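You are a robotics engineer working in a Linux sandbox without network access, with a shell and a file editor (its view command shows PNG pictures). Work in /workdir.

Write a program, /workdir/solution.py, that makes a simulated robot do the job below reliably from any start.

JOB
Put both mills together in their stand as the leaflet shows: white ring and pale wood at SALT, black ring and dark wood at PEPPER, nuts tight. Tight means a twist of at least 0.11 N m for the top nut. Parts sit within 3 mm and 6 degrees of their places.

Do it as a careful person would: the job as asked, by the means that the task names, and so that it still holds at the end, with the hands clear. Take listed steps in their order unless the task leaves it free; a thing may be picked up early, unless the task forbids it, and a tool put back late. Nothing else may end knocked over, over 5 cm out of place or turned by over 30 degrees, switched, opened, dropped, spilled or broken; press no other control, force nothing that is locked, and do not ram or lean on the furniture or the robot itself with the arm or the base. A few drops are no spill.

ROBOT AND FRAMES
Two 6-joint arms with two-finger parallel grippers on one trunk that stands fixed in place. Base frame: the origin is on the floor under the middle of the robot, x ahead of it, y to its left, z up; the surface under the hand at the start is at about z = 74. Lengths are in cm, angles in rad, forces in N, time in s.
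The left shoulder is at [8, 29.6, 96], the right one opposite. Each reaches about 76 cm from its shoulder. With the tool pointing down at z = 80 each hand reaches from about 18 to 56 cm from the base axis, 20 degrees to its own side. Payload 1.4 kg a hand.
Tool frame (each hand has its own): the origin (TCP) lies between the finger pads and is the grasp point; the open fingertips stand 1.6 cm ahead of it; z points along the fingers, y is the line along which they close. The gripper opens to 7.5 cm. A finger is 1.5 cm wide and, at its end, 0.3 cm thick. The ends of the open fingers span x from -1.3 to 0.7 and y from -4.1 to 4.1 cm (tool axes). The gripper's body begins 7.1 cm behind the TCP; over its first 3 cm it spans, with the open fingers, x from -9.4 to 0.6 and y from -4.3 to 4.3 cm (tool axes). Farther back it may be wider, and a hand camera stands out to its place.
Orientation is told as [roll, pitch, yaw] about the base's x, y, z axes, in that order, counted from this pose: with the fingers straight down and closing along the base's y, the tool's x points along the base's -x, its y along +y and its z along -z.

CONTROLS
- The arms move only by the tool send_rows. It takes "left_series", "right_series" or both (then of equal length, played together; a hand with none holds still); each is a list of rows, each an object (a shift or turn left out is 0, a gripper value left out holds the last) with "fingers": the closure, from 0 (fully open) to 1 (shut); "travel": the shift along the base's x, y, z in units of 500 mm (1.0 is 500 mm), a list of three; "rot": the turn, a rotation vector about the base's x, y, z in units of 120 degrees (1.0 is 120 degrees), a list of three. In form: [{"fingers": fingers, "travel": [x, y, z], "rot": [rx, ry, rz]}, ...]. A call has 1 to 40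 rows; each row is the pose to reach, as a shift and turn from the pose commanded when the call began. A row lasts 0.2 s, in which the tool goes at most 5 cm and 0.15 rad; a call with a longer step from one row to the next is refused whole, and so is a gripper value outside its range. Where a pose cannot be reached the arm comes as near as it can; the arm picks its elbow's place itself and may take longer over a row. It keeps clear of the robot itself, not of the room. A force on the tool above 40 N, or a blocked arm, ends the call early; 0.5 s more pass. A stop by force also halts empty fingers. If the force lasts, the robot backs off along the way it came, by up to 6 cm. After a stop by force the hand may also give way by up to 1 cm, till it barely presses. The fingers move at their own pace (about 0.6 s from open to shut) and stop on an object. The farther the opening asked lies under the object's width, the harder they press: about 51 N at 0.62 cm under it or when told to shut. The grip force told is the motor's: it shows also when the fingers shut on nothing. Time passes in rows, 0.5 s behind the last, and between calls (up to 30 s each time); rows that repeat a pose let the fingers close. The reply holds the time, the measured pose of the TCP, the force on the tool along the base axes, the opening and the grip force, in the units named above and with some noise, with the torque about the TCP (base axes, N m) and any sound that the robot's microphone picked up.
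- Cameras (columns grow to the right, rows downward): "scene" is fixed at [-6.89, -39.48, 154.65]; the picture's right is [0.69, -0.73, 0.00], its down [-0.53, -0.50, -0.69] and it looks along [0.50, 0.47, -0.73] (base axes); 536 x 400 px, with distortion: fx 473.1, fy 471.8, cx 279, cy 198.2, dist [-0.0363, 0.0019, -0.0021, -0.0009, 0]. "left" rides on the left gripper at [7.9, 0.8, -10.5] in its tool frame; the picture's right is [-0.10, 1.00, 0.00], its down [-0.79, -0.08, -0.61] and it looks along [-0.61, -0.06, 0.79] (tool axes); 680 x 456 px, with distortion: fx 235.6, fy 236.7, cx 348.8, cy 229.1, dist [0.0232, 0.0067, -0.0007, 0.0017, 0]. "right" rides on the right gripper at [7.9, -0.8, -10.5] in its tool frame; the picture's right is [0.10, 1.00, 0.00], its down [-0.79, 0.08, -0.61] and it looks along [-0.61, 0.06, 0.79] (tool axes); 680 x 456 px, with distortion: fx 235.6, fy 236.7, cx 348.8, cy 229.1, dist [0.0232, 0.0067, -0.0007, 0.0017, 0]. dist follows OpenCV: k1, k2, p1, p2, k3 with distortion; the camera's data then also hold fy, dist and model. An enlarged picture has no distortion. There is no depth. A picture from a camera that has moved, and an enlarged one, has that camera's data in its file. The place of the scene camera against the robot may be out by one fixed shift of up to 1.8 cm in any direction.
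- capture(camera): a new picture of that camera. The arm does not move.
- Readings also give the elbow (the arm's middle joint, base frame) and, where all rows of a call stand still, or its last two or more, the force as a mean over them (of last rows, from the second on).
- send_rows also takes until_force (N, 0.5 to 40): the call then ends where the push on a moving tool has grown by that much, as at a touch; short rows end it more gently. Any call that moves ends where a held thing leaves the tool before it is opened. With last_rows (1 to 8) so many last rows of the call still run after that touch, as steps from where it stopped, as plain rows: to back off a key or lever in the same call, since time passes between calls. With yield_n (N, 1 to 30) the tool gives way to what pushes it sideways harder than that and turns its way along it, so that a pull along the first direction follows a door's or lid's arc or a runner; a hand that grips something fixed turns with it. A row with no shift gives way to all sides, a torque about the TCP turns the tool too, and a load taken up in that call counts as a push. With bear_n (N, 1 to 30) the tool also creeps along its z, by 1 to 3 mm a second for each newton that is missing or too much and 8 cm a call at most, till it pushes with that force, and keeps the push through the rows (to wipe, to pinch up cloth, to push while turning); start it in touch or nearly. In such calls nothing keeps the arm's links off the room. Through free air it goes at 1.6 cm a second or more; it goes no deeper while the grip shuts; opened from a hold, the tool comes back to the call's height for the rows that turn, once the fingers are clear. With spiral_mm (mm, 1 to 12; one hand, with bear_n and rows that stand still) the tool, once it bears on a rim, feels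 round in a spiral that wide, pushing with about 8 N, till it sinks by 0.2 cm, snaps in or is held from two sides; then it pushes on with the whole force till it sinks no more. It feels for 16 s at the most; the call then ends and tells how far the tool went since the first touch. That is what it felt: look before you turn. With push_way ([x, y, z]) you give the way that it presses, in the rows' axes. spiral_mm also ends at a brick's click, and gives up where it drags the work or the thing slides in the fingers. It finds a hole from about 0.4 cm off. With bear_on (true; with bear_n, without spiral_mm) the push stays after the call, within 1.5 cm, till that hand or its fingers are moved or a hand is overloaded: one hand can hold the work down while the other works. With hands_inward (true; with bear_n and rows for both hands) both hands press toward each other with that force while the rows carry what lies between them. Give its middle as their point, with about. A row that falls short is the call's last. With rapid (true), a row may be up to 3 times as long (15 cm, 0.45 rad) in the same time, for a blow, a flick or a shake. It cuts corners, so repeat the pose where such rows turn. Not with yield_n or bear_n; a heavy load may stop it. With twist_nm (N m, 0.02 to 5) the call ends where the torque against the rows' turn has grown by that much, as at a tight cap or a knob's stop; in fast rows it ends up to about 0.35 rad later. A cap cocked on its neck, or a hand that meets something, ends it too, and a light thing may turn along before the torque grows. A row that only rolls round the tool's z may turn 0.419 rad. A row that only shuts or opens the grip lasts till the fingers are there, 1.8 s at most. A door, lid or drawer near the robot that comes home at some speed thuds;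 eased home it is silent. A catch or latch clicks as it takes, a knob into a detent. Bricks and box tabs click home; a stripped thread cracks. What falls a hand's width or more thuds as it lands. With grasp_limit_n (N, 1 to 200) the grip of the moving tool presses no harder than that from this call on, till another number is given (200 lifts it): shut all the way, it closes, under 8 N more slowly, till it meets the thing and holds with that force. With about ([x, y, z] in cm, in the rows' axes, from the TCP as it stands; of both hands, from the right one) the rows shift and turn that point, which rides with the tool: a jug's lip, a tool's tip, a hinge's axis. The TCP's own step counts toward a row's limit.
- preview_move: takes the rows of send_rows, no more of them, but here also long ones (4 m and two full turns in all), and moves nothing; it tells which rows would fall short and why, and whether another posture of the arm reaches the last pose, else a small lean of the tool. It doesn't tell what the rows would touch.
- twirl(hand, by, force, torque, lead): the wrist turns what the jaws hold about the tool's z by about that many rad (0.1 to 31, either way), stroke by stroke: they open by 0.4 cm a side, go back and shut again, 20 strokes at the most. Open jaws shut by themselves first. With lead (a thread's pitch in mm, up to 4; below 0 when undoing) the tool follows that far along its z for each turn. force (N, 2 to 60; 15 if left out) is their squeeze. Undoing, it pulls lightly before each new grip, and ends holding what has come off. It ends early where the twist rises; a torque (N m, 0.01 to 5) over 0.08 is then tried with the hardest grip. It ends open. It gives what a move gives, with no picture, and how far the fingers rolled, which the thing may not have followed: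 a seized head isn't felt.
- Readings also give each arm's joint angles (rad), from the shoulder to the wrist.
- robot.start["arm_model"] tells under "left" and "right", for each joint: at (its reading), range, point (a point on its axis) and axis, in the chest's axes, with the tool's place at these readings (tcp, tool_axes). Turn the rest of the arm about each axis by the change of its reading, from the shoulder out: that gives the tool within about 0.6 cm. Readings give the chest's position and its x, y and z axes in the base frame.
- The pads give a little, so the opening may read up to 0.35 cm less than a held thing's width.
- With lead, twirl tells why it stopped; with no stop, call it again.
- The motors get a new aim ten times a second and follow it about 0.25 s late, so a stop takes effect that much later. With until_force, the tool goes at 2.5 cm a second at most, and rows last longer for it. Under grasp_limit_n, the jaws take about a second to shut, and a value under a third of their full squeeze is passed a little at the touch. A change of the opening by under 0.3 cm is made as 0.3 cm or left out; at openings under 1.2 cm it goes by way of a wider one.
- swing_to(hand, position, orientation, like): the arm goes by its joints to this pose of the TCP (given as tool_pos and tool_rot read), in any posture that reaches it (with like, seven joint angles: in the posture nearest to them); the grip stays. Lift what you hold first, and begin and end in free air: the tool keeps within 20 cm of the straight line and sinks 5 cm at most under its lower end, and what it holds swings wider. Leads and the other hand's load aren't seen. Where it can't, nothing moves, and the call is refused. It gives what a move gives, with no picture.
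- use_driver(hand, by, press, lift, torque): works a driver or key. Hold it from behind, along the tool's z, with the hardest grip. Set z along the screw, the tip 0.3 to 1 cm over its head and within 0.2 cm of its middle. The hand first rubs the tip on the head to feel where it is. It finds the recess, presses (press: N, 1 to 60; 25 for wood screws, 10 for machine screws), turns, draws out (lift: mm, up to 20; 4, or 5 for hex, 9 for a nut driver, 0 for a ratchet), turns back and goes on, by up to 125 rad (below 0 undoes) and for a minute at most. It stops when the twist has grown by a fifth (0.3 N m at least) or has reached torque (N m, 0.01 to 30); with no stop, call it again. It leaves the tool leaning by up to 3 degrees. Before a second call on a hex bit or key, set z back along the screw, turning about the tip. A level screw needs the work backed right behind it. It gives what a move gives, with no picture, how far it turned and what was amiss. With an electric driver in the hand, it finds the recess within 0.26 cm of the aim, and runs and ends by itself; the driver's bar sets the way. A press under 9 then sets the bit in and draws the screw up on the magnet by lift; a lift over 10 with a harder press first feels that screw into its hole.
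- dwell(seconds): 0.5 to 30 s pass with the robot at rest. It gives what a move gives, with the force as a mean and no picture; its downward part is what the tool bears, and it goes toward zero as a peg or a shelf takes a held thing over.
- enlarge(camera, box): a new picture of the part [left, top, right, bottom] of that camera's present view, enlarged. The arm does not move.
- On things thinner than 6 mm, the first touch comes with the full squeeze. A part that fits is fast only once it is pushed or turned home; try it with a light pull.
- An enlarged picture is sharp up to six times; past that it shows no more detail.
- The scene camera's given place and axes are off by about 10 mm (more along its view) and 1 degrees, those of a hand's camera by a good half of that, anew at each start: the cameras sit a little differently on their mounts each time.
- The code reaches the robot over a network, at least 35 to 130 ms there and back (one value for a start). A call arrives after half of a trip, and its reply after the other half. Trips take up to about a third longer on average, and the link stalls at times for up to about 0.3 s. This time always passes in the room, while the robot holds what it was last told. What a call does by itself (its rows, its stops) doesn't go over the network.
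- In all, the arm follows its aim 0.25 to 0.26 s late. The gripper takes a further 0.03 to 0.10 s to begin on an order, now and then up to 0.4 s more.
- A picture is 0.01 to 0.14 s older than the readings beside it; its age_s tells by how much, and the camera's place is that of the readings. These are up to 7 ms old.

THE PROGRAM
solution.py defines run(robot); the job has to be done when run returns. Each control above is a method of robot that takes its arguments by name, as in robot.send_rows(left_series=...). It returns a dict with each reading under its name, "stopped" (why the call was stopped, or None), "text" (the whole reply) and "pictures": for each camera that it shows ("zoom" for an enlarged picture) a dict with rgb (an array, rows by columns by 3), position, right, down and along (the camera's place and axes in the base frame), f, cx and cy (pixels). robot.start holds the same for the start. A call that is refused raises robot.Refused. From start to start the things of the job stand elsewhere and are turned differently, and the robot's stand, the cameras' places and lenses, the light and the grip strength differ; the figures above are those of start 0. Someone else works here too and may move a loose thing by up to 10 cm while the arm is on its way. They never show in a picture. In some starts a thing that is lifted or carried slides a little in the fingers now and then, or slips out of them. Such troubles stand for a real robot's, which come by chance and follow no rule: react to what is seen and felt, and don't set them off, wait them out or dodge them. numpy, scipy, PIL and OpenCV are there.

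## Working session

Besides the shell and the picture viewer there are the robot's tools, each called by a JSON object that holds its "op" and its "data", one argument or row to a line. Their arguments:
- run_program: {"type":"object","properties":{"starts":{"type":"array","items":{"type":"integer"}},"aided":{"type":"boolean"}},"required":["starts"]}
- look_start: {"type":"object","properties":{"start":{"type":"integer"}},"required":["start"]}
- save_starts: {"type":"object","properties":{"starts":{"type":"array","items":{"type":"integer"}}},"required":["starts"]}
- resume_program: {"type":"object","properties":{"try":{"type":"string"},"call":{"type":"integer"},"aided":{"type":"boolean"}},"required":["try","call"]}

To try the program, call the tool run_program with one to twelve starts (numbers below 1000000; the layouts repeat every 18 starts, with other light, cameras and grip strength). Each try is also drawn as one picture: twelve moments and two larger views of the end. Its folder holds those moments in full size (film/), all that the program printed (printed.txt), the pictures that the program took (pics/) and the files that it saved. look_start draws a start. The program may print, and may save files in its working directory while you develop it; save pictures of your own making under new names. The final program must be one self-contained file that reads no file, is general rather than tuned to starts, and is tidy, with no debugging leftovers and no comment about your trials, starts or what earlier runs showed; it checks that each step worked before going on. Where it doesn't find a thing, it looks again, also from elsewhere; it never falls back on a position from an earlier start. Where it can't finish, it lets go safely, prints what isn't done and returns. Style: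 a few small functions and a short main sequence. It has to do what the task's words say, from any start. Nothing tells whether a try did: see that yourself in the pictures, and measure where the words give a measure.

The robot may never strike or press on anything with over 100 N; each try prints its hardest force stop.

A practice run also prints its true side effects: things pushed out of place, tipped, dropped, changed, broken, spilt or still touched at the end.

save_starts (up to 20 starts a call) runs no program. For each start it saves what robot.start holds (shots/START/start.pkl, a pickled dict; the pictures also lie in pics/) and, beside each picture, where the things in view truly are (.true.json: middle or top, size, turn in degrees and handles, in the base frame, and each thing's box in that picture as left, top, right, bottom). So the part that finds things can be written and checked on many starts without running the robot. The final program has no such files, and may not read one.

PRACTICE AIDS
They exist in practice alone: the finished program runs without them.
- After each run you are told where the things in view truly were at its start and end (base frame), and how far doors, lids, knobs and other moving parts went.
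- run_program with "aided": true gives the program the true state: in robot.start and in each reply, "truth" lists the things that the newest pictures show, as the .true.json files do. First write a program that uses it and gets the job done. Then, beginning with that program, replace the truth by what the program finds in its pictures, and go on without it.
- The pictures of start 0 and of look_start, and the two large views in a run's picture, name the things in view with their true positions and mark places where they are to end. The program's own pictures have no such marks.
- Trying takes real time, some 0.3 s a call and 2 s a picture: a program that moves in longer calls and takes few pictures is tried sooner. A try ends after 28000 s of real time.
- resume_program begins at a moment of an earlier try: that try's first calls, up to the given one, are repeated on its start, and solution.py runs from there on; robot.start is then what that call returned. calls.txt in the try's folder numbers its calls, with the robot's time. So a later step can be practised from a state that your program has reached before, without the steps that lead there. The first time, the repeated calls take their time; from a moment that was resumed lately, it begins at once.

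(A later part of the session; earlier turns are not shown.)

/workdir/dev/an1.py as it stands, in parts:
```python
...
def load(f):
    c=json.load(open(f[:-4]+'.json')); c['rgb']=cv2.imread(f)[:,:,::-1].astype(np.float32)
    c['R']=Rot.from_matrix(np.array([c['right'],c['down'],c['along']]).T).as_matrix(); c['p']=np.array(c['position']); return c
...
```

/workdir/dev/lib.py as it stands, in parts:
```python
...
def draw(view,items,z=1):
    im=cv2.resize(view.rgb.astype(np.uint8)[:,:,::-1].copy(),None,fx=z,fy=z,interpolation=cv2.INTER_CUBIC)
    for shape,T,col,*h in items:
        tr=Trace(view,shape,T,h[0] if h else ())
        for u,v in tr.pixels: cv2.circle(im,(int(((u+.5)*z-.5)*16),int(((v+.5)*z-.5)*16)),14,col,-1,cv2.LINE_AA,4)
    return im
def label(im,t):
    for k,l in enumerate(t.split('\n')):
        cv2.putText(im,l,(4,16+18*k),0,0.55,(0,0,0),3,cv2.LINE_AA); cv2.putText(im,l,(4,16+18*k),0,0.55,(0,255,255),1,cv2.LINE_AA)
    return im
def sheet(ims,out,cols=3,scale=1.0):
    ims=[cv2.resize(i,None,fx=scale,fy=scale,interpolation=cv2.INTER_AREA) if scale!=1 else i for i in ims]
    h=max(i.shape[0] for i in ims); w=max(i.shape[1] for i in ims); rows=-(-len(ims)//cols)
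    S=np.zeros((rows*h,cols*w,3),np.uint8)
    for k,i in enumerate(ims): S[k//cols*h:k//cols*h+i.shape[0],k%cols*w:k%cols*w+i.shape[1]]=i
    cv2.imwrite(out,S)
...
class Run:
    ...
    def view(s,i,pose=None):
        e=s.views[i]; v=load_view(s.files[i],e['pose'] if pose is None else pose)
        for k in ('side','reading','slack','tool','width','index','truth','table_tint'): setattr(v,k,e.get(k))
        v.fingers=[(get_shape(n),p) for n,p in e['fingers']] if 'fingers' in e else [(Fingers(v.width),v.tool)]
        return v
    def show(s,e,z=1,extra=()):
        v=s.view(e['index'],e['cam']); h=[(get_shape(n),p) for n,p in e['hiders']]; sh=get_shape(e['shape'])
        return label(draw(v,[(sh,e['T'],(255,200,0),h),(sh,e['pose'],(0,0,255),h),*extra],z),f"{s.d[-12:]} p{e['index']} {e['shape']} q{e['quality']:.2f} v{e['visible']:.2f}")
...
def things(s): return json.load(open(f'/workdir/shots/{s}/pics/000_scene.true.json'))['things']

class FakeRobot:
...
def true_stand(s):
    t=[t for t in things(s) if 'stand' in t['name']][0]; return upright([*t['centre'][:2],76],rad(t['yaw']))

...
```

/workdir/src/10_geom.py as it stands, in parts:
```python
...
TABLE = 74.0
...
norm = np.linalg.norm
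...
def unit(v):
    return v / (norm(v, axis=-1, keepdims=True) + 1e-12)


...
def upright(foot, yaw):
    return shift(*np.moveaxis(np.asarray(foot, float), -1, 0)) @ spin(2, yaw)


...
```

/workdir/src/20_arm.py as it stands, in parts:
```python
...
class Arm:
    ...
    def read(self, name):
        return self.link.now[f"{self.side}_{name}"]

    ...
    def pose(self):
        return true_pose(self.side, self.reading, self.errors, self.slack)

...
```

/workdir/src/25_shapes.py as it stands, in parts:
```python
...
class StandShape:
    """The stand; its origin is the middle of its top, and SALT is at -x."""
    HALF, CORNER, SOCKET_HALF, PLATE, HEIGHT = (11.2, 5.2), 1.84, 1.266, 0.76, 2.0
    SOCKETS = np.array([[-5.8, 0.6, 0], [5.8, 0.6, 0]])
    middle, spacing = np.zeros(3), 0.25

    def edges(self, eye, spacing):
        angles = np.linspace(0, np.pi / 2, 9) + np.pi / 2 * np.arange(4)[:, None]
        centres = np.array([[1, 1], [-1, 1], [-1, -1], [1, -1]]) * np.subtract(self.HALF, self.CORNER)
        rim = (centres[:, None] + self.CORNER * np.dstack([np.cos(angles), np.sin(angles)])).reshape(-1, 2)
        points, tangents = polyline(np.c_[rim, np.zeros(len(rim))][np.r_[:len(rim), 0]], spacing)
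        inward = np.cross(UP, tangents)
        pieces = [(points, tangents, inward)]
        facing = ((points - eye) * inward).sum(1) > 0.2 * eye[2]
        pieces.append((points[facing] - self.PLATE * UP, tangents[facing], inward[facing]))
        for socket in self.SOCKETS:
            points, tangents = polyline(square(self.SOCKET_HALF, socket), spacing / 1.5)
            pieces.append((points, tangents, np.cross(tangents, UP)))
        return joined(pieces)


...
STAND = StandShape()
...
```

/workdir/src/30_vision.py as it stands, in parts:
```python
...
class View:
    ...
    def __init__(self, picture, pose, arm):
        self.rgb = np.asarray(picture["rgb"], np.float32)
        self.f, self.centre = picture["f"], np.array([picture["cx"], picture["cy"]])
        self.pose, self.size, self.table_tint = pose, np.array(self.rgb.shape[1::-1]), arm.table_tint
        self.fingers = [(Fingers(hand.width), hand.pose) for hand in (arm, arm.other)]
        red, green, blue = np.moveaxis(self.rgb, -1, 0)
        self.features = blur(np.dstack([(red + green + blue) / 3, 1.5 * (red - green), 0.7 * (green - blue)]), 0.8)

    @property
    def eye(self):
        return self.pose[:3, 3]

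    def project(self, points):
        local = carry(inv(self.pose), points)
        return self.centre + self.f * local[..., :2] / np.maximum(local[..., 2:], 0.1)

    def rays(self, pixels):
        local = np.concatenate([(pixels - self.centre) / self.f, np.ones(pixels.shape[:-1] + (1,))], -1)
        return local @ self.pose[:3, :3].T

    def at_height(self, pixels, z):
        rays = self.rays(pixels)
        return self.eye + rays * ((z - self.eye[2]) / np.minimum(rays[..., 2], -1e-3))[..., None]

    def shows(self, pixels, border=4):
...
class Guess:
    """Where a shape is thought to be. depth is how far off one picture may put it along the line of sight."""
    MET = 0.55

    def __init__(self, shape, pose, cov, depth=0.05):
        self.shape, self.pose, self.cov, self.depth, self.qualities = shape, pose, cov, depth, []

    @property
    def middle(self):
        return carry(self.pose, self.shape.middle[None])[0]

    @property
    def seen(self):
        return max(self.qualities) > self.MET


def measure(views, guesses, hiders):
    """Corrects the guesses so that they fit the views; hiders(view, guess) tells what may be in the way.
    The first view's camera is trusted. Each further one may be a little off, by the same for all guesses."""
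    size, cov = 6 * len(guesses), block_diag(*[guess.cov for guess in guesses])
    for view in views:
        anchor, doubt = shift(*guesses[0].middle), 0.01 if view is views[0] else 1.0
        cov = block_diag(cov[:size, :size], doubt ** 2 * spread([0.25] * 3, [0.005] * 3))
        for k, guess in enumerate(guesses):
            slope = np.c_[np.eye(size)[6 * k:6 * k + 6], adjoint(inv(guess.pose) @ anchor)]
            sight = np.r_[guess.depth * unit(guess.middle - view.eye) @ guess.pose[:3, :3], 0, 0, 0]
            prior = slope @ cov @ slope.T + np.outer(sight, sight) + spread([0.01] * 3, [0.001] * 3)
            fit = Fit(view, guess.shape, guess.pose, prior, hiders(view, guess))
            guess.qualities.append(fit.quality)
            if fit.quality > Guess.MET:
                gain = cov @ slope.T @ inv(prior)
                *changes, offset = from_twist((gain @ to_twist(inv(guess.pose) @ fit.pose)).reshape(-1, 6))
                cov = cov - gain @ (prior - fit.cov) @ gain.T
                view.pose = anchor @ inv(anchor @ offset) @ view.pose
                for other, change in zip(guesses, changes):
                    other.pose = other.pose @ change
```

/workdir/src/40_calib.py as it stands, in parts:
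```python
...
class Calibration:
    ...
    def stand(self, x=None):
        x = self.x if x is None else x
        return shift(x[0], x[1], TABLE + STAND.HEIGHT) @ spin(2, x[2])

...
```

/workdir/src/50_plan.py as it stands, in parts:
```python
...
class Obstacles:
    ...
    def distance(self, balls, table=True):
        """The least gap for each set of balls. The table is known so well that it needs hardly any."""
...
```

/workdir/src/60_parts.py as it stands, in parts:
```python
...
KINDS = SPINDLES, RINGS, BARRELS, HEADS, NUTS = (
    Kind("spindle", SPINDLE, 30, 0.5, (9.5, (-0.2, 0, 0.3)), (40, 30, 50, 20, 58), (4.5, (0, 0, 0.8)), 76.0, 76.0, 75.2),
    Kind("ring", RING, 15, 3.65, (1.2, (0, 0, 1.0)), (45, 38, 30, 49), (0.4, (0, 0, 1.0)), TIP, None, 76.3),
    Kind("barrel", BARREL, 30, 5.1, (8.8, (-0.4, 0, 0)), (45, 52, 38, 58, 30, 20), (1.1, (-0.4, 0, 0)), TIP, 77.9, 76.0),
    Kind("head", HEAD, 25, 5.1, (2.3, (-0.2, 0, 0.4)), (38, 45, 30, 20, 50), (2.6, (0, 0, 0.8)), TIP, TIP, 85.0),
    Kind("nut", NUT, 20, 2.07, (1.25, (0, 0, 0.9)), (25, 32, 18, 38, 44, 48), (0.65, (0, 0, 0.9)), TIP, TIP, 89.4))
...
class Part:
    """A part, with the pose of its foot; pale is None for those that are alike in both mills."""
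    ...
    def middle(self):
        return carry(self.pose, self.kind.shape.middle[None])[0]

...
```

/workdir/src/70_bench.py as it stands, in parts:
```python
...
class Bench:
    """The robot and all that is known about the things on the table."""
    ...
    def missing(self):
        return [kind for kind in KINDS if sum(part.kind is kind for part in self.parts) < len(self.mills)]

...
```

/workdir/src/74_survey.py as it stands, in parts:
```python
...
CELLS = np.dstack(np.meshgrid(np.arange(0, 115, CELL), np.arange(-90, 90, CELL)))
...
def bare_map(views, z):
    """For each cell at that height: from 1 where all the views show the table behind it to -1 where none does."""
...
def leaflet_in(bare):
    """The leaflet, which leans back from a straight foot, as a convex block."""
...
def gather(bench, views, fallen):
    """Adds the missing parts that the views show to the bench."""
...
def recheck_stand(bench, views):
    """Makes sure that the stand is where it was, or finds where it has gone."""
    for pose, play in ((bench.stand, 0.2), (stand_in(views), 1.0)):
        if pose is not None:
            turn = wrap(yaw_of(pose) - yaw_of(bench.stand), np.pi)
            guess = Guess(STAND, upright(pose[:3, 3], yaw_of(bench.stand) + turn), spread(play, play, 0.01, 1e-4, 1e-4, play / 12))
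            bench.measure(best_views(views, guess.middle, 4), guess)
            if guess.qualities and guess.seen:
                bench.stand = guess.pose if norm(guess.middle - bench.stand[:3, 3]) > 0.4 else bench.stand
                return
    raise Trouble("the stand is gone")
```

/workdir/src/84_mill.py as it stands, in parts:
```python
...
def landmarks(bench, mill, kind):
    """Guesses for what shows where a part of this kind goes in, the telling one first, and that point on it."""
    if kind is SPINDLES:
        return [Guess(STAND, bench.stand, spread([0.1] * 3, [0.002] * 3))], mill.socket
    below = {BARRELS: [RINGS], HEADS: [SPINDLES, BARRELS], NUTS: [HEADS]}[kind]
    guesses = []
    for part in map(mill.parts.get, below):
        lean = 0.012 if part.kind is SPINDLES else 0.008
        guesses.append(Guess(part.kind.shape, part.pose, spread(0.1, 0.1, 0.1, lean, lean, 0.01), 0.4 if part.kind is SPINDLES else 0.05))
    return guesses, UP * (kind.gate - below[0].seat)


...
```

```bash
cd /workdir; cut -c1-260 runs/017_start14/log.txt | grep -vE "^\[.*\]   cal|mount" | tail -60
```

```text
[ 339 p112  478.9]   sits True barrel foot [59.87  9.94 76.  ] ax [0. 0.] | err [-0.03  0.17  0.  ] z 76.0 tilt 0 yaw 5.0
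[ 339 p112  478.9]   put_in True
[ 339 p112  478.9] PICK head right [ 36.67 -23.62  74.17] angle 45.0 score 5.4 to None
[ 343 p113  488.9]     m [112] HEAD q[0.92] d[-0.84 -0.11  0.03]
[ 345 p114  490.0]     m [113] HEAD q[0.92] d[ 0.   -0.13 -0.01]
[ 347 p115  491.4]     m [114] HEAD q[0.89] d[-0.04  0.01 -0.03]
[ 347 p115  491.4]   locate  head foot [ 35.79 -23.84  74.16] ax [0.2 0.1] | err [-0.3  -0.21  0.16] z 74.0 tilt 0 yaw 133.0
[ 351 p116  496.4]     m [115] HEAD q[0.9] d[ 0.2  -0.12 -0.01]
[ 351 p116  496.4]     m [115] HEAD q[0.9] d[ 0.21 -0.12 -0.01]
[ 351 p116  496.4]   grip    head foot [ 35.85 -23.96  76.62] ax [ 0.8 -0.3] | err [-0.23 -0.14  0.22] z 76.4 tilt 0 yaw 133.0 | w 5.12 F [ 0  0 -3]
[ 351 p116  496.4] PUT head salt [59.29 -1.76 76.  ]
[ 353 p116  505.8]    watch True left [50.96 10.94 96.72]
[ 354 p117  505.8]     m [116] HEAD q[0.94] d[ 0. -0.  0.]
[ 354 p117  505.8]     m [116] HEAD q[0.94] d[ 0. -0.  0.]
[ 354 p117  505.8]   grip    head foot [58.86 -1.83 91.88] ax [0.6 1.1] | err [ 0.17 -0.26 -0.02] z 91.8 tilt 1 yaw 116.0 | w 5.12 F [-4 -2 -1]
[ 358 p119  507.6]     m [117, 118] HEAD q[0.97 0.96] d[-0.02 -0.01 -0.  ] SPINDLE q[0.92 0.96] d[-0.09  0.09 -0.02] BARREL q[0.97 0.98] d[-0.11 -0.07 -0.04] cam[-0.2  -0.01 -0.09]
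[ 358 p119  507.6]    gate [59.08 -1.67 90.38] from socket [-0.21  0.08]
[ 364 p119  513.4]   in      head foot [58.96 -1.71 89.62] ax [0.4 0.3] | err [-0.03  0.03  0.02] z 89.6 tilt 0 yaw 116.0 | w 5.12 F [0 0 0]
[ 367 p119  517.9]    lower 3 above -0.04 off [0.04 0.02]
[ 372 p121  521.5]     m [119, 120] HEAD q[0.84 0.85] d[0.07 0.02 0.21] cam[-0.08 -0.08  0.21]
[ 372 p121  521.5]   sits True head foot [59.08 -1.67 85.  ] ax [0. 0.] | err [-0.12  0.06  0.  ] z 85.0 tilt 0 yaw 115.0
[ 372 p121  521.5]   put_in True
[ 372 p121  521.5] PICK head left [33.66 19.14 73.4 ] angle 38.0 score 5.6 to None
[ 376 p122  534.6]     m [121] HEAD q[0.27] d[0. 0. 0.]
[ 376 p122  534.6]     m [121] HEAD q[0.27] d[0. 0. 0.]
[ 376 p122  534.6] TROUBLE the head is not where it was @ ['add_part', 'pick_up', 'locate']
[ 381 p124  546.6] TEXT left hand out of reach, approached as far as the arm can: row 5 (row 5: joint 4 at its end (1 is at the shoulder); short by 1.3 cm and 0.017 rad)
[ 392 p130  555.6] TEXT left hand out of reach, approached as far as the arm can: row 6 (row 6: joint 4 at its end (1 is at the shoulder); short by 3.1 cm and 0.052 rad)
[ 418 p146  579.4]     m [125, 136, 137, 126] STAND q[0.98 0.98 0.98 0.98] d[ 0.07  0.1  -0.  ] cam[0.04 0.14 0.05] cam[0.05 0.12 0.02] cam[ 0.05  0.21 -0.1 ]
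[ 419 p146  587.5]    watch True right [48.58  1.72 91.85]
[ 420 p147  587.5]     m [146] HEAD q[0.96] d[ 0.04 -0.2   0.09]
[ 420 p147  587.5]   sits True head foot [59.29 -1.76 85.  ] ax [0. 0.] | err [ 0.09 -0.02  0.  ] z 85.0 tilt 0 yaw 115.0
[ 420 p147  587.5] STOCK salt 4 -> 4
[ 422 p147  599.6]    watch True left [50.75 12.75 91.85]
[ 423 p148  599.6]     m [147] BARREL q[0.86] d[ 0.1   0.25 -0.03]
[ 423 p148  599.6]   sits True barrel foot [59.91  9.83 76.  ] ax [0. 0.] | err [0.01 0.06 0.  ] z 76.0 tilt 0 yaw 5.0
[ 423 p148  599.6] STOCK pepper 3 -> 3
[ 423 p148  599.6] SURVEY [('sp', 59.3, -1.8), ('riP', 59.3, -1.8), ('baP', 59.3, -1.8), ('heP', 59.3, -1.8), ('sp', 59.9, 9.8), ('riD', 59.9, 9.8), ('baD', 59.9, 9.8), ('heD', 33.5, 19.4), ('nu', 44.9, 30.5), ('nu', 69.0, -10.4)] missing [] leaflet True
[ 423 p148  599.6] PICK head left [33.52 19.43 73.51] angle 38.0 score 5.5 to None
[ 426 p149  606.1]     m [148] HEAD q[0.26] d[0. 0. 0.]
[ 426 p149  606.1]     m [148] HEAD q[0.29] d[0. 0. 0.]
[ 426 p149  606.1] TROUBLE the head is not where it was @ ['add_part', 'pick_up', 'locate']
[ 440 p157  625.2] TEXT left hand out of reach, approached as far as the arm can: row 3 (row 3: joint 4 at its end (1 is at the shoulder); short by 2.0 cm and 0.035 rad)
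[ 442 p157  627.8] TEXT left hand out of reach, approached as far as the arm can: row 6 (row 6: joint 4 at its end (1 is at the shoulder); short by 1.0 cm and 0.017 rad)
[ 442 p157  627.8] TROUBLE the left arm did not get through @ ['survey', 'glance', 'go']
[ 480 p181  665.4]     m [160, 171, 172, 161] STAND q[0.97 0.96 0.97 0.98] d[-0.    0.09 -0.  ] cam[-0.05 -0.01 -0.17] cam[-0.05 -0.04 -0.19] cam[ 0.01  0.23 -0.12]
[ 481 p181  673.2]    watch True right [50.48  2.44 91.73]
[ 482 p182  673.2]     m [181] HEAD q[0.97] d[ 0.13 -0.22 -0.  ]
[ 482 p182  673.2]   sits True head foot [59.29 -1.76 85.  ] ax [0. 0.] | err [ 0.09 -0.02  0.  ] z 85.0 tilt 0 yaw 115.0
[ 482 p182  673.2] STOCK salt 4 -> 4
[ 484 p182  685.4]    watch True left [50.69 12.85 92.08]
[ 485 p183  685.4]     m [182] BARREL q[0.86] d[ 0.14  0.3  -0.01]
[ 485 p183  685.4]   sits True barrel foot [59.91  9.83 76.  ] ax [0. 0.] | err [0.01 0.06 0.  ] z 76.0 tilt 0 yaw 5.0
[ 485 p183  685.4] STOCK pepper 3 -> 3
[ 485 p183  685.4] SURVEY [('sp', 59.3, -1.8), ('riP', 59.3, -1.8), ('baP', 59.3, -1.8), ('heP', 59.3, -1.8), ('sp', 59.9, 9.8), ('riD', 59.9, 9.8), ('baD', 59.9, 9.8), ('heD', 33.5, 19.5), ('nu', 44.8, 30.5), ('nu', 69.2, -10.5)] missing [] leaflet True
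[ 485 p183  685.4] PICK head left [33.53 19.45 73.51] angle 38.0 score 5.5 to None
[ 488 p184  692.0]     m [183] HEAD q[0.26] d[0. 0. 0.]
[ 488 p184  692.0]     m [183] HEAD q[0.27] d[0. 0. 0.]
[ 488 p184  692.0] TROUBLE the head is not where it was @ ['add_part', 'pick_up', 'locate']
[ 489 p184  698.1] END real 766
```

```bash
cd /workdir; cat > tmp/v1.py <<'E'
exec(open('/workdir/dev/lib.py').read())
r=Run('017_start14')
ims=[r.show(e) for e in r.fits if e['index']==121][:1]
hs=[e for e in r.fits if e['shape']=='HEAD' and norm(e['pose'][:2,3]-[33.6,19.2])<3 and e['index']<100]
for e in hs: print(e['index'],e['T'][:3,3],e['pose'][:3,3],round(e['quality'],2))
ims+=[r.show(e) for e in hs[:5]]
print([t for t in r.views[121]['truth'] if 'head' in t['name']])
sheet(ims,'/workdir/tmp/a.png',3,0.75)
E
python3 tmp/v1.py
```

```text
33 [33.39 19.18 74.  ] [33.63 19.13 73.48] 0.83
33 [33.6  19.11 73.62] [33.69 19.15 73.27] 0.93
38 [33.67 19.14 73.37] [33.55 18.85 73.28] 0.89
47 [33.67 19.14 73.37] [33.37 19.45 73.82] 0.93
[{'name': 'mill head', 'centre': [59.9, -2.2, 87.2], 'size': [5.2, 5.2, 4.4], 'yaw': 115.0, 'tilt': 0, 'foot_top_z': [85.0, 89.4]}, {'name': 'mill head', 'centre': [34.1, 18.8, 76.2], 'size': [5.2, 5.2, 4.4], 'yaw': -27.0, 'tilt': 0, 'foot_top_z': [74.0, 78.4]}]
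```

View /workdir/tmp/a.png

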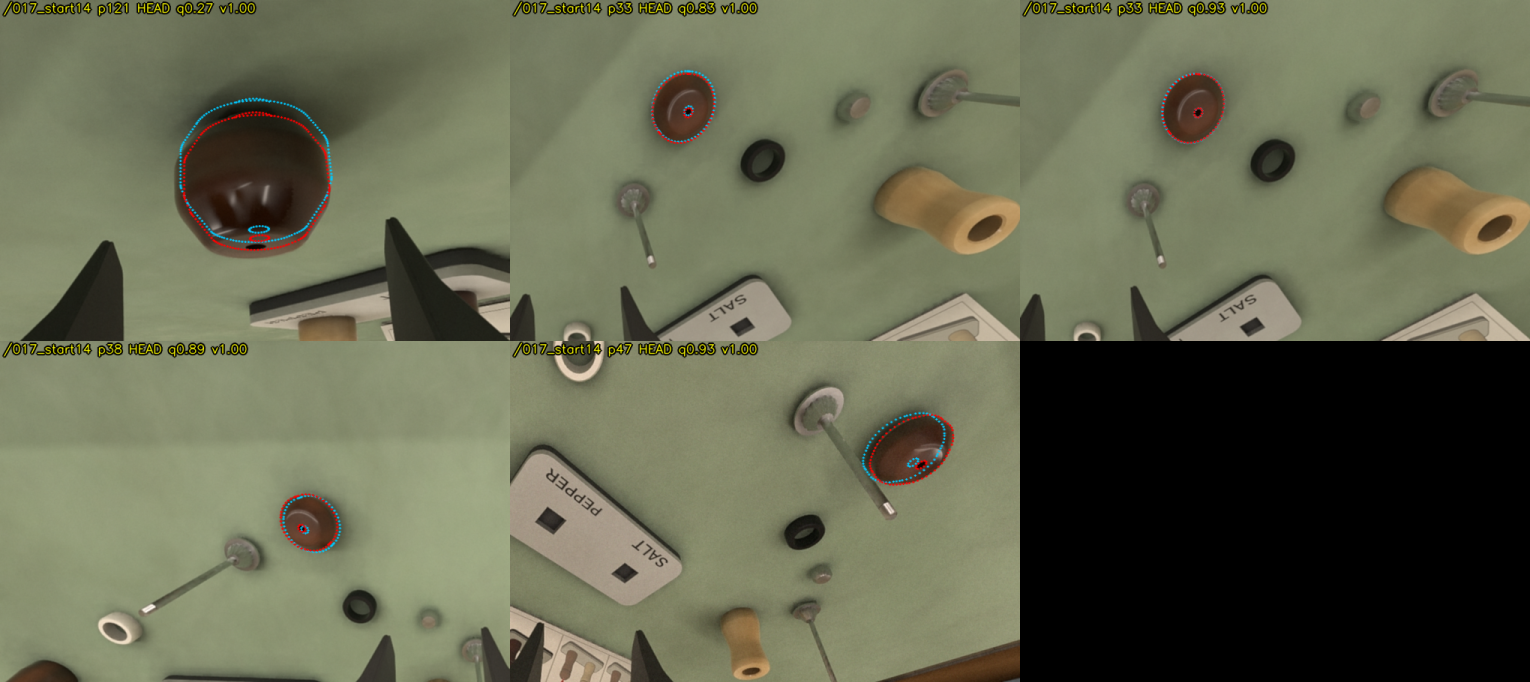

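```bash
cd /workdir; cut -c1-330 runs/017_start13/log.txt | grep -E "SURVEY|TROUBLE|FETCH|CAL|PICK" ; cut -c1-330 runs/017_start4/log.txt | grep -E "SURVEY|TROUBLE|FETCH|CAL" | head -4; python3 - <<'E'
import json
for s in (13,4):
    print([(t['name'][5:],*t['centre'][:2],t['tilt']) for t in json.load(open(f'/workdir/shots/{s}/pics/000_scene.true.json'))['things']])
E
```

```text
[  57 p 30   93.2] CAL stand [ 46.53 -23.54  76.  ] 124.7 salt [-5.8  0.6  0. ] truth ([46.1, -23.1, 75.0], 125.0)
[  95 p 54  134.6] SURVEY [('riP', 28.9, -17.6), ('riD', 47.3, 0.8), ('sp', 23.0, -45.5), ('sp', 40.6, -34.1), ('heD', 57.3, -9.3), ('heP', 41.8, -49.9), ('baP', 67.4, -18.5), ('nu', 79.0, -18.4), ('nu', 55.7, -9.2, 'tilt', 125), ('baD', 14.3, -62.1, 'tilt', 91)] missing [] leaflet True
[  95 p 54  134.6] PICK spindle right [ 40.56 -34.06  73.93] angle 40.0 score 5.6 to None
[ 124 p 64  184.9] PICK spindle right [ 22.97 -45.47  73.9 ] angle 40.0 score 5.0 to None
[ 154 p 74  232.2] PICK ring right [ 28.89 -17.65  73.97] angle 38.0 score 5.4 to None
[ 181 p 80  271.2] TROUBLE no ring for the pepper mill is within reach @ ['add_part']
[ 223 p106  332.2] SURVEY [('sp', 49.3, -28.7), ('riP', 49.3, -28.7), ('sp', 42.7, -19.1), ('riD', 46.2, 0.0), ('heD', 57.5, -9.2), ('heP', 41.8, -49.9), ('baP', 67.5, -18.6), ('nu', 78.9, -18.6), ('nu', 47.1, 1.5, 'tilt', 127), ('baD', 14.3, -61.9, 'tilt', 92)] missing [] leaflet True
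[ 223 p106  332.2] TROUBLE no ring for the pepper mill is within reach @ ['add_part']
[ 265 p132  401.5] SURVEY [('sp', 49.3, -28.7), ('riP', 49.3, -28.7), ('sp', 42.7, -19.1), ('riD', 46.3, 0.1), ('nu', 46.6, -63.1), ('heD', 57.5, -9.3), ('heP', 41.6, -49.8), ('baP', 67.4, -18.7), ('nu', 78.9, -18.6), ('baD', 14.3, -61.9, 'tilt', 91)] missing [] leaflet True
[ 265 p132  401.5] TROUBLE no ring for the pepper mill is within reach @ ['add_part']
[ 307 p158  467.1] SURVEY [('sp', 49.3, -28.7), ('riP', 49.3, -28.7), ('sp', 42.7, -19.1), ('riD', 47.7, 1.1), ('nu', 46.8, -63.2), ('heD', 57.3, -9.3), ('heP', 41.7, -49.9), ('baP', 67.4, -18.7), ('nu', 78.8, -18.6), ('baD', 14.3, -62.0, 'tilt', 91)] missing [] leaflet True
[ 307 p158  467.1] PICK ring left [47.65  1.1  73.83] angle 45.0 score 5.6 to None
[ 334 p164  510.2] FETCH [ 78.8  -18.65  74.01]
[ 337 p165  522.1] TROUBLE the nut is out of reach @ ['fetch']
[  63 p 33  117.4] CAL stand [57.05  5.82 76.  ] -89.7 salt [-5.8  0.6  0. ] truth ([56.9, 5.7, 75.0], -90.0)
[ 101 p 57  157.9] SURVEY [('heD', 50.4, 51.2), ('nu', 59.2, 20.5), ('sp', 42.7, 36.1), ('riP', 43.8, -11.1), ('baD', 41.5, 14.0), ('sp', 45.1, -26.4), ('riD', 49.2, 32.8), ('baP', 67.4, 34.1), ('nu', 52.8, -25.6), ('heP', 76.8, -31.6)] missing [] leaflet True
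[ 323 p109  434.9] TROUBLE no head for the salt mill is within reach @ ['add_part']
[ 367 p135  499.8] SURVEY [('sp', 57.6, 11.6), ('riP', 57.6, 11.6), ('baP', 57.6, 11.6), ('sp', 57.7, 0.0), ('riD', 57.7, 0.0), ('baD', 57.7, 0.0), ('nu', 52.9, -25.7), ('heD', 50.4, 51.2), ('nu', 59.4, 20.4), ('heP', 76.7, -31.4)] missing [] leaflet True
[('stand', 46.1, -23.1, 0), ('spindle', 40.3, -33.6, 0), ('ing ring', 28.5, -17.1, 0), ('barrel', 66.7, -18.1, 0), ('head', 41.6, -49.4, 0), ('spindle', 22.7, -45.0, 0), ('ing ring', 47.4, 1.8, 0), ('barrel', 13.6, -56.7, 92), ('head', 56.6, -8.6, 0), ('ut', 78.1, -18.1, 0), ('ut', 46.8, -62.8, 0), (' leaflet', 73.7, -50.4, 0)]
[('stand', 56.9, 5.7, 0), ('spindle', 42.8, 35.9, 0), ('ing ring', 43.7, -11.1, 0), ('barrel', 67.1, 34.1, 0), ('head', 75.8, -31.8, 0), ('spindle', 44.9, -26.4, 0), ('ing ring', 49.2, 32.6, 0), ('barrel', 41.4, 13.9, 0), ('head', 49.9, 51.1, 0), ('ut', 59.3, 20.3, 0), ('ut', 52.6, -25.6, 0)]
```

View /workdir/shots/13/pics/000_scene.png

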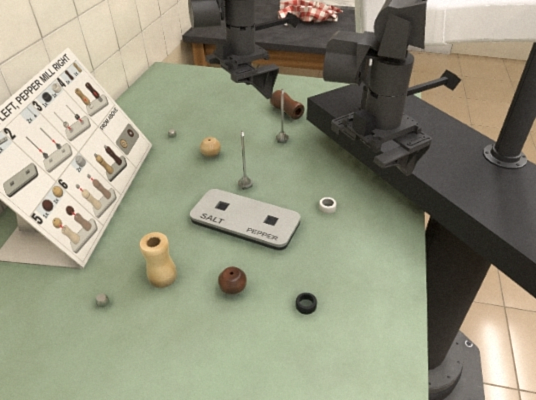

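```bash
cd /workdir; cat dev/t_survey.py; python3 - <<'E'
import json
for s in (13,31,49,67):
    print(s,[(t['name'][5:],*t['centre'][:2],t['tilt'],t['yaw']) for t in json.load(open(f'/workdir/shots/{s}/pics/000_scene.true.json'))['things'] if 'barrel' in t['name'] or 'nut' in t['name'] or 'stand' in t['name']])
for s in (4,22,9,27,11,29,47,14,32):
    print(s,[(t['name'][5:],*t['centre'][:2]) for t in json.load(open(f'/workdir/shots/{s}/pics/000_scene.true.json'))['things'] if 'head' in t['name'] or 'nut' in t['name'] or 'stand' in t['name']])
E
```

```text
exec(open('/workdir/dev/lib.py').read())
for s in map(int,sys.argv[1:]):
    t0=time.time(); V=survey_views(s); b=Bench(FakeRobot(s)); b.stand=true_stand(s)
    for v in V: v.cal,v.pose=v.pose,v.raw
    st=[stand_in(V[k:k+2]) for k in (0,12,2,14)]
    for v in V: v.pose=v.cal
    print(s,'stand',[None if p is None else (float(round(norm((p-b.stand)[:2,3]),1)),round(np.degrees(wrap(yaw_of(p)-yaw_of(b.stand),np.pi)))) for p in st],end=' ')
    bare=bare_map(V,TABLE+.2); b.leaflet=leaflet_in(bare); b.table=bare
    L=b.leaflet; print('leaflet',np.linalg.lstsq(L[:6,:3],L[:6,3],rcond=None)[0][:2],np.degrees(np.arctan2(L[0,1],L[0,0])).round(),end=' ')
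    n=[0]; _id=identify
    def identify(*a): n[0]+=1; return _id(*a)
    gather(b,V,False); identify=_id; out=[]
    for p in b.parts:
        t=min([t for t in things(s) if p.kind.name in t['name']],key=lambda t:norm(p.middle-t['centre']))
        out.append(f"{p.kind.name[0]}{'' if p.pale is None else 'P' if p.pale else 'D'} {norm((p.middle-t['centre'])[:2]):.2f}")
    print(len(b.parts),'missing',[k.name for k in b.missing()],'tries',n[0],f'{time.time()-t0:.0f}s\n   ',' '.join(sorted(out)))
13 [('stand', 46.1, -23.1, 0, 125.0), ('barrel', 66.7, -18.1, 0, 173.0), ('barrel', 13.6, -56.7, 92, -174.0), ('ut', 78.1, -18.1, 0, -116.0), ('ut', 46.8, -62.8, 0, -135.0)]
31 [('stand', 46.1, -23.1, 0, 125.0), ('barrel', 66.7, -18.1, 0, 173.0), ('barrel', 13.6, -56.7, 92, -174.0), ('ut', 78.1, -18.1, 0, -116.0), ('ut', 46.8, -62.8, 0, -135.0)]
49 [('stand', 46.1, -23.1, 0, 125.0), ('barrel', 66.7, -18.1, 0, 173.0), ('barrel', 13.6, -56.7, 92, -174.0), ('ut', 78.1, -18.1, 0, -116.0), ('ut', 46.8, -62.8, 0, -135.0)]
67 [('stand', 46.1, -23.1, 0, 125.0), ('barrel', 66.7, -18.1, 0, 173.0), ('barrel', 13.6, -56.7, 92, -174.0), ('ut', 78.1, -18.1, 0, -116.0), ('ut', 46.8, -62.8, 0, -135.0)]
4 [('stand', 56.9, 5.7), ('head', 75.8, -31.8), ('head', 49.9, 51.1), ('ut', 59.3, 20.3), ('ut', 52.6, -25.6)]
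22 [('stand', 56.9, 5.7), ('head', 75.8, -31.8), ('head', 49.9, 51.1), ('ut', 59.3, 20.3), ('ut', 52.6, -25.6)]
9 [('stand', 50.5, 11.2), ('head', 67.9, -7.3), ('head', 43.7, 49.5), ('ut', 44.6, 25.9), ('ut', 70.3, 2.6)]
27 [('stand', 50.5, 11.2), ('head', 67.9, -7.3), ('head', 43.7, 49.5), ('ut', 44.6, 25.9), ('ut', 70.3, 2.6)]
11 [('stand', 56.4, 13.1), ('head', 55.6, -11.9), ('head', 35.9, 41.4), ('ut', 79.7, 32.4), ('ut', 56.5, -21.8)]
29 [('stand', 56.4, 13.1), ('head', 55.6, -11.9), ('head', 35.9, 41.4), ('ut', 79.7, 32.4), ('ut', 56.5, -21.8)]
47 [('stand', 56.4, 13.1), ('head', 55.6, -11.9), ('head', 35.9, 41.4), ('ut', 79.7, 32.4), ('ut', 56.5, -21.8)]
14 [('stand', 59.7, 3.6), ('head', 36.8, -24.1), ('head', 34.1, 18.8), ('ut', 45.6, 30.0), ('ut', 73.7, -7.2)]
32 [('stand', 59.7, 3.6), ('head', 36.8, -24.1), ('head', 34.1, 18.8), ('ut', 45.6, 30.0), ('ut', 73.7, -7.2)]
```

```bash
cd /workdir; python3 - <<'E'
import re
p='src/30_vision.py'; s=open(p).read()
s=s.replace('''    """Where a shape is thought to be. depth is how far off one picture may put it along the line of sight."""
    MET = 0.55

    def __init__(self, shape, pose, cov, depth=0.05):
        self.shape, self.pose, self.cov, self.depth, self.qualities = shape, pose, cov, depth, []
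''','''    """Where a shape is thought to be; radius is that of the piece whose size in a picture tells its distance."""
    MET = 0.55

    def __init__(self, shape, pose, cov, radius=None):
        self.shape, self.pose, self.cov, self.radius, self.qualities = shape, pose, cov, radius or shape.radius, []
''')
s=s.replace('''    @property
    def seen(self):
        return max(self.qualities) > self.MET
''','''    @property
    def seen(self):
        return max(self.qualities, default=0) > self.MET

    def blur_error(self, view):
        """The shift along the line of sight that the blur of an outline can feign, in the shape's own axes."""
        sight = self.middle - view.eye
        return (0.05 * unit(sight) + 0.7 * sight * (sight @ view.pose[:3, 2]) / (view.f * self.radius)) @ self.pose[:3, :3]
''')
s=s.replace('''            sight = np.r_[guess.depth * unit(guess.middle - view.eye) @ guess.pose[:3, :3], 0, 0, 0]
''','''            sight = np.r_[guess.blur_error(view), 0, 0, 0]
''')
open(p,'w').write(s)
p='src/25_shapes.py'; s=open(p).read()
s=s.replace("    middle, spacing = np.zeros(3), 0.25\n","    middle, radius, spacing = np.zeros(3), HALF[0], 0.25\n")
open(p,'w').write(s)
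p='src/84_mill.py'; s=open(p).read()
s=s.replace("lean, lean, 0.01), 0.4 if part.kind is SPINDLES else 0.05))","lean, lean, 0.01), 0.6 if part.kind is SPINDLES else None))")
open(p,'w').write(s)
p='src/74_survey.py'; s=open(p).read()
s=s.replace("if guess.qualities and guess.seen:","if guess.seen:")
open(p,'w').write(s)
E
cat > dev/t_survey2.py <<'E'
"""replay of the first survey of full runs: python3 dev/t_survey2.py 017_start0 ..."""
exec(open('/workdir/dev/lib.py').read())
def restore(r,st):
    n=int(r.d.split('start')[-1]); b=Bench(FakeRobot(n%18))
    for a,d in zip(b.arms,st['arms']): a.__dict__.update(d)
    b.stand,b.leaflet,b.known=st['stand'],st['leaflet'],st['known']
    b.parts=[Part(KINDS[k],p,T) for k,p,T in st['parts']]
    b.table=None if st['table'] is None else cv2.resize(st['table'].astype(np.float32)/100,CELLS.shape[1::-1])
    for m,d in zip(b.mills,st['mills']): m.socket,m.tight,m.parts=d['socket'],d['tight'],{b.parts[i].kind:b.parts[i] for i in d['parts']}
    return b
def first_survey(r):
    ks=[k for k,e in enumerate(r.log) if e['kind']=='state']
    for a,z in zip(ks,ks[1:]):
        if r.log[a]['state']['stand'] is not None and r.log[z]['state']['known']:
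            return restore(r,r.log[a]['state']),[r.view(e['index']) for e in r.log[a:z] if e['kind']=='view'],r.log[a]['state']['G']
if __name__=='__main__':
  for d in sys.argv[1:]:
    t0=time.time(); r=Run(d); s=int(d.split('start')[-1])%18; got=first_survey(r)
    if not got: print(d,'none'); continue
    b,V,G=got; G=np.r_[b.stand[:2,3]-true_stand(s)[:2,3],0]
    b.table=bare_map(V,TABLE+.2); b.leaflet=leaflet_in(b.table)
    n=[0]; _id=identify
    def identify(*a): n[0]+=1; return _id(*a)
    for f in (False,True): gather(b,V,f)
    identify=_id; out=[]
    for p in b.parts:
        t=min([t for t in things(s) if p.kind.name in t['name']],key=lambda t:norm(p.middle-t['centre'])); e=p.middle-G-t['centre']
        out.append(f"{p.kind.name[0]}{'' if p.pale is None else 'P' if p.pale else 'D'} {norm(e[:2]):.1f}/{e[2]:.1f}")
    print(d,len(b.parts),'missing',[k.name for k in b.missing()],'tries',n[0],f'{time.time()-t0:.0f}s\n   ',' '.join(sorted(out)))
E
(python3 dev/t_survey2.py 017_start{0,2,4,5} > tmp/o1 2>&1 &  python3 dev/t_survey2.py 017_start{8,9,13,14} > tmp/o2 2>&1; wait); cat tmp/o1 tmp/o2
```

```text
017_start0 10 missing [] tries 15 8s
    bD 0.5/0.0 bP 0.3/0.0 hD 0.1/-0.0 hP 0.2/-0.0 n 0.2/-0.0 n 0.5/-0.1 rD 0.2/-0.0 rP 0.3/-0.0 s 0.1/-0.0 s 0.4/0.0
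017_start2 10 missing [] tries 16 6s
    bD 0.0/-0.0 bP 0.2/0.0 hD 0.2/-0.0 hP 0.1/-0.0 n 0.2/-0.0 n 0.3/-0.0 rD 0.1/-0.0 rP 0.0/-0.0 s 0.1/0.0 s 0.3/0.0
017_start4 10 missing [] tries 17 7s
    bD 0.2/-0.0 bP 0.2/-0.0 hD 0.2/-0.0 hP 0.9/0.0 n 0.0/-0.0 n 0.1/0.0 rD 0.1/0.0 rP 0.1/0.0 s 0.0/-0.0 s 0.3/0.0
017_start5 10 missing [] tries 10 5s
    bD 0.0/-0.0 bP 0.3/-0.0 hD 0.2/-0.0 hP 0.3/0.0 n 0.3/-0.0 n 0.4/-0.0 rD 0.1/-0.0 rP 0.1/-0.0 s 0.1/0.0 s 0.1/0.0
017_start8 none
017_start9 10 missing [] tries 10 7s
    bD 0.1/-0.0 bP 0.3/-0.0 hD 0.4/-0.0 hP 0.3/-0.0 n 0.3/-0.0 n 0.7/-0.0 rD 0.1/-0.0 rP 0.2/0.0 s 0.3/-0.0 s 0.3/0.0
017_start13 10 missing [] tries 29 8s
    bD 0.3/0.1 bP 0.4/0.1 hD 1.2/-0.1 hP 0.5/0.0 n 0.2/0.0 n 3.0/0.3 rD 0.9/-0.1 rP 0.1/-0.0 s 0.2/-0.0 s 0.5/0.0
017_start14 10 missing [] tries 14 5s
    bD 0.8/0.0 bP 0.0/0.0 hD 0.2/-0.0 hP 0.7/0.0 n 0.1/-0.0 n 0.4/-0.1 rD 0.2/-0.0 rP 0.7/-0.0 s 0.1/0.0 s 0.2/-0.0
```

```bash
cd /workdir; cat > tmp/v2.py <<'E'
__name__='x'
exec(open('/workdir/dev/t_survey2.py').read())
d=sys.argv[1]; r=Run(d); s=int(d.split('start')[-1])%18
b,V,G=first_survey(r); G=np.r_[b.stand[:2,3]-true_stand(s)[:2,3],0]
b.table=bare_map(V,TABLE+.2); b.leaflet=leaflet_in(b.table)
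_id=identify
def identify(bench,views,view,middle,area,fallen):
    p=_id(bench,views,view,middle,area,fallen); print(view.index,view.at_height(middle[None],75.5)[0],round(area,1),fallen,p and (p.kind.name,p.foot,p.stands)); return p
for f in (False,True): gather(b,V,f)
T=[(k.shape,upright(np.r_[t['centre'][:2],74]+G,0),(0,255,0)) for k in KINDS for t in things(s) if k.name in t['name'] and t['tilt']<10]
sel=[v for v in V if v.index in map(int,sys.argv[2:])] or V
sheet([label(draw(v,T+[(p.kind.shape,p.pose,(0,0,255)) for p in b.parts]+[(STAND,b.stand,(255,0,0))]),f'{v.index} {v.side}') for v in sel],'/workdir/tmp/a.png',6 if len(sel)>9 else 3,0.42 if len(sel)>9 else .8)
E
python3 tmp/v2.py 017_start13
```

```text
42 [ 28.75 -17.67  75.5 ] 8.3 False ('ring', array([ 28.88, -17.65,  73.99]), np.True_)
50 [ 44.96 -61.81  75.5 ] 2.0 False None
51 [ 44.95 -61.82  75.5 ] 1.9 False None
45 [46.81  0.4  75.5 ] 8.3 False ('ring', array([47.2 ,  0.78, 73.89]), np.True_)
53 [ 22.75 -45.46  75.5 ] 8.8 False ('spindle', array([ 22.95, -45.47,  73.98]), np.True_)
52 [ 13.53 -57.39  75.5 ] 56.4 False None
48 [ 40.12 -34.19  75.5 ] 7.6 False ('spindle', array([ 40.3 , -34.23,  74.02]), np.True_)
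44 [56.29 -9.73 75.5 ] 22.1 False ('head', array([56.01, -9.6 , 73.93]), np.True_)
51 [ 62.45 -45.47  75.5 ] 42.2 False None
48 [ 41.88 -50.39  75.5 ] 24.1 False ('head', array([ 41.57, -49.95,  74.01]), np.True_)
30 [43.33  1.38 75.5 ] 0.9 False None
47 [59.73 -6.95 75.5 ] 4.5 False None
31 [47.83  3.29 75.5 ] 0.8 False None
34 [49.34  2.63 75.5 ] 1.4 False None
47 [ 70.64 -16.76  75.5 ] 64.7 False ('barrel', array([ 67.52, -18.4 ,  74.07]), np.True_)
32 [49.1   2.31 75.5 ] 2.0 False None
44 [ 65.87 -20.64  75.5 ] 8.7 False None
32 [60.02 -9.33 75.5 ] 5.9 False None
30 [ 36.69 -11.02  75.5 ] 12.9 False None
47 [ 79.01 -18.38  75.5 ] 2.3 False ('nut', array([ 78.71, -18.46,  74.04]), np.True_)
33 [59.77 -9.39 75.5 ] 4.3 False None
48 [ 46.6  -63.06  75.5 ] 2.3 False None
32 [ 70.34 -27.95  75.5 ] 4.8 False None
50 [ 44.96 -61.81  75.5 ] 2.0 True ('nut', array([ 44.26, -60.94,  75.73]), np.False_)
32 [49.3   1.88 75.5 ] 2.1 True None
48 [ 21.16 -43.85  75.5 ] 1.4 True None
48 [ 37.83 -33.26  75.5 ] 1.8 True None
33 [48.76  2.53 75.5 ] 0.8 True None
52 [ 13.53 -57.39  75.5 ] 56.4 True ('barrel', array([ 14.28, -62.  ,  76.69]), np.False_)
```

View /workdir/tmp/a.png

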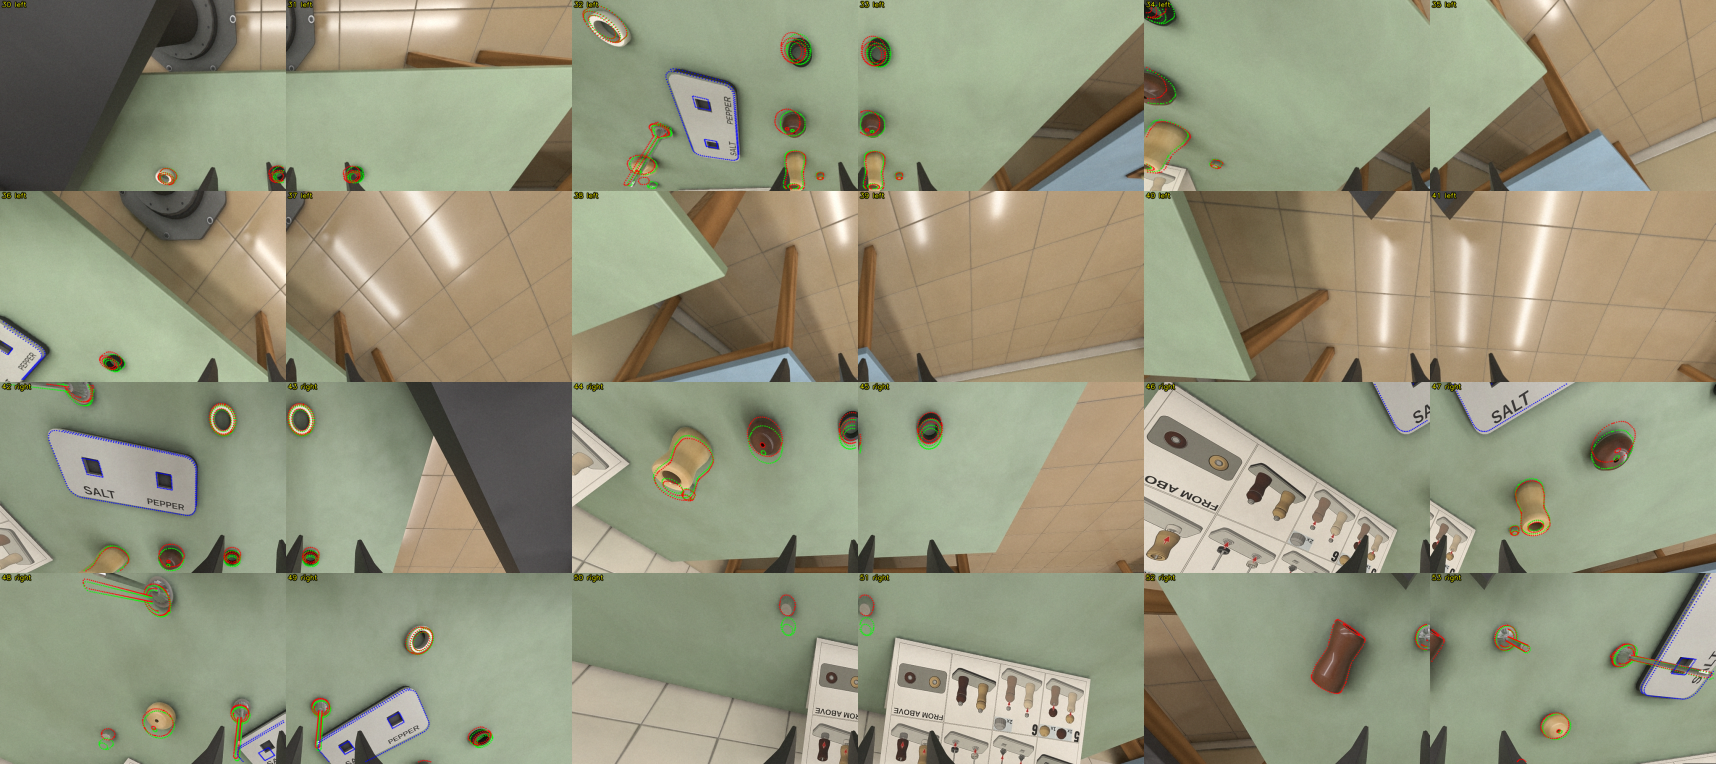

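```bash
cd /workdir; cat > tmp/v3.py <<'E'
exec(open('/workdir/dev/lib.py').read())
r=Run(sys.argv[1]); a,z=int(sys.argv[2]),int(sys.argv[3]); on=False
for e in r.log:
    if e['kind']=='view': on=a<=e['index']<z
    if e['kind']=='call' and on:
        n=e['now']; print(e['n'],e['control'],n['clock'],np.round(n['right_joint angles'],3).tolist(),np.round(n['right_tool_pos'],2))
import json
for i in range(a,z): print(i,json.load(open(r.files[i][:-4]+'.json')).get('age_s'),end='; ')
E
python3 tmp/v3.py 017_start13 41 53; grep -E "cal |mount" runs/017_start13/log.txt | cut -c1-150
```

```text
77 send_rows 118.0 [-0.763, 0.166, 0.0, 1.524, 1.36, 1.583, 0.07] [ 27.23 -50.17 100.75]
78 send_rows 121.8 [0.688, 0.4, 0.0, 1.274, 1.518, 1.566, 0.028] [30.32 -9.77 99.99]
[   7 p  4    4.2] mount left [0.42 0.88 0.03] [0.87 0.78 0.95] tint [2.04 2.03 6.25]
[  14 p  8    8.8] mount right [0.03 0.06 0.46] [0.95 0.95 0.95] tint [1.88 1.84 6.34]
[  24 p 14   21.1]   cal right True q 0.93 vis 1.00 shift [0.28 0.41 0.62] [ 1.68 -1.7  -0.51]
[  26 p 15   25.1]   cal right True q 0.99 vis 1.00 shift [ 0.24 -0.5  -0.35] [-1.37 -0.81  2.48]
[  28 p 16   30.5]   cal right True q 0.99 vis 0.84 shift [-0.14 -0.04  0.  ] [-0.42  0.59  0.69]
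[  30 p 17   36.6]   cal right True q 0.96 vis 1.00 shift [-0.02  0.   -0.  ] [0.04 0.1  0.06]
[  32 p 18   39.2]   cal right True q 1.00 vis 0.93 shift [0.04 0.01 0.04] [-0.   -0.11 -0.09]
[  34 p 19   44.5]   cal right True q 1.00 vis 0.85 shift [-0.02 -0.01  0.  ] [ 0.04  0.07 -0.01]
[  36 p 20   47.9]   cal right True q 0.99 vis 1.00 shift [ 0.02 -0.01  0.01] [-0.01 -0.16  0.04]
[  38 p 21   51.4]   cal right True q 0.99 vis 0.73 shift [0.04 0.05 0.03] [-0.03 -0.08 -0.07]
[  40 p 22   56.4]   cal right True q 1.00 vis 0.91 shift [ 0.05  0.01 -0.01] [-0.01 -0.02  0.02]
[  43 p 23   67.0]   cal left True q 0.99 vis 1.00 shift [ 0.09 -0.28  0.14] [-0.53 -0.17 -0.11]
[  45 p 24   70.6]   cal left True q 0.99 vis 1.00 shift [ 0.08 -0.02 -0.17] [ 0.39  0.44 -0.28]
[  47 p 25   76.6]   cal left True q 0.99 vis 1.00 shift [0.01 0.04 0.2 ] [0.53 0.22 0.33]
[  49 p 26   78.9]   cal left True q 0.99 vis 1.00 shift [-0.06  0.11 -0.22] [ 0.07 -0.01 -0.23]
[  51 p 27   82.6]   cal left True q 0.99 vis 0.93 shift [ 0.05  0.03 -0.  ] [-0.05  0.09  0.  ]
[  53 p 28   86.8]   cal left True q 0.99 vis 1.00 shift [ 0.03  0.   -0.03] [0.19 0.03 0.1 ]
[  55 p 29   89.0]   cal left True q 0.99 vis 0.93 shift [ 0.04  0.02 -0.05] [ 0.01 -0.09  0.01]
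[  57 p 30   93.2]   cal left True q 0.99 vis 0.94 shift [-0.    0.04 -0.02] [ 0.2  -0.05  0.03]Traceback (most recent call last):
  File "/workdir/tmp/v3.py", line 6, in <module>
    n=e['now']; print(e['n'],e['control'],n['clock'],np.round(n['right_joint angles'],3).tolist(),np.round(n['right_tool_pos'],2))
                                          ~^^^^^^^^^
KeyError: 'clock'
```

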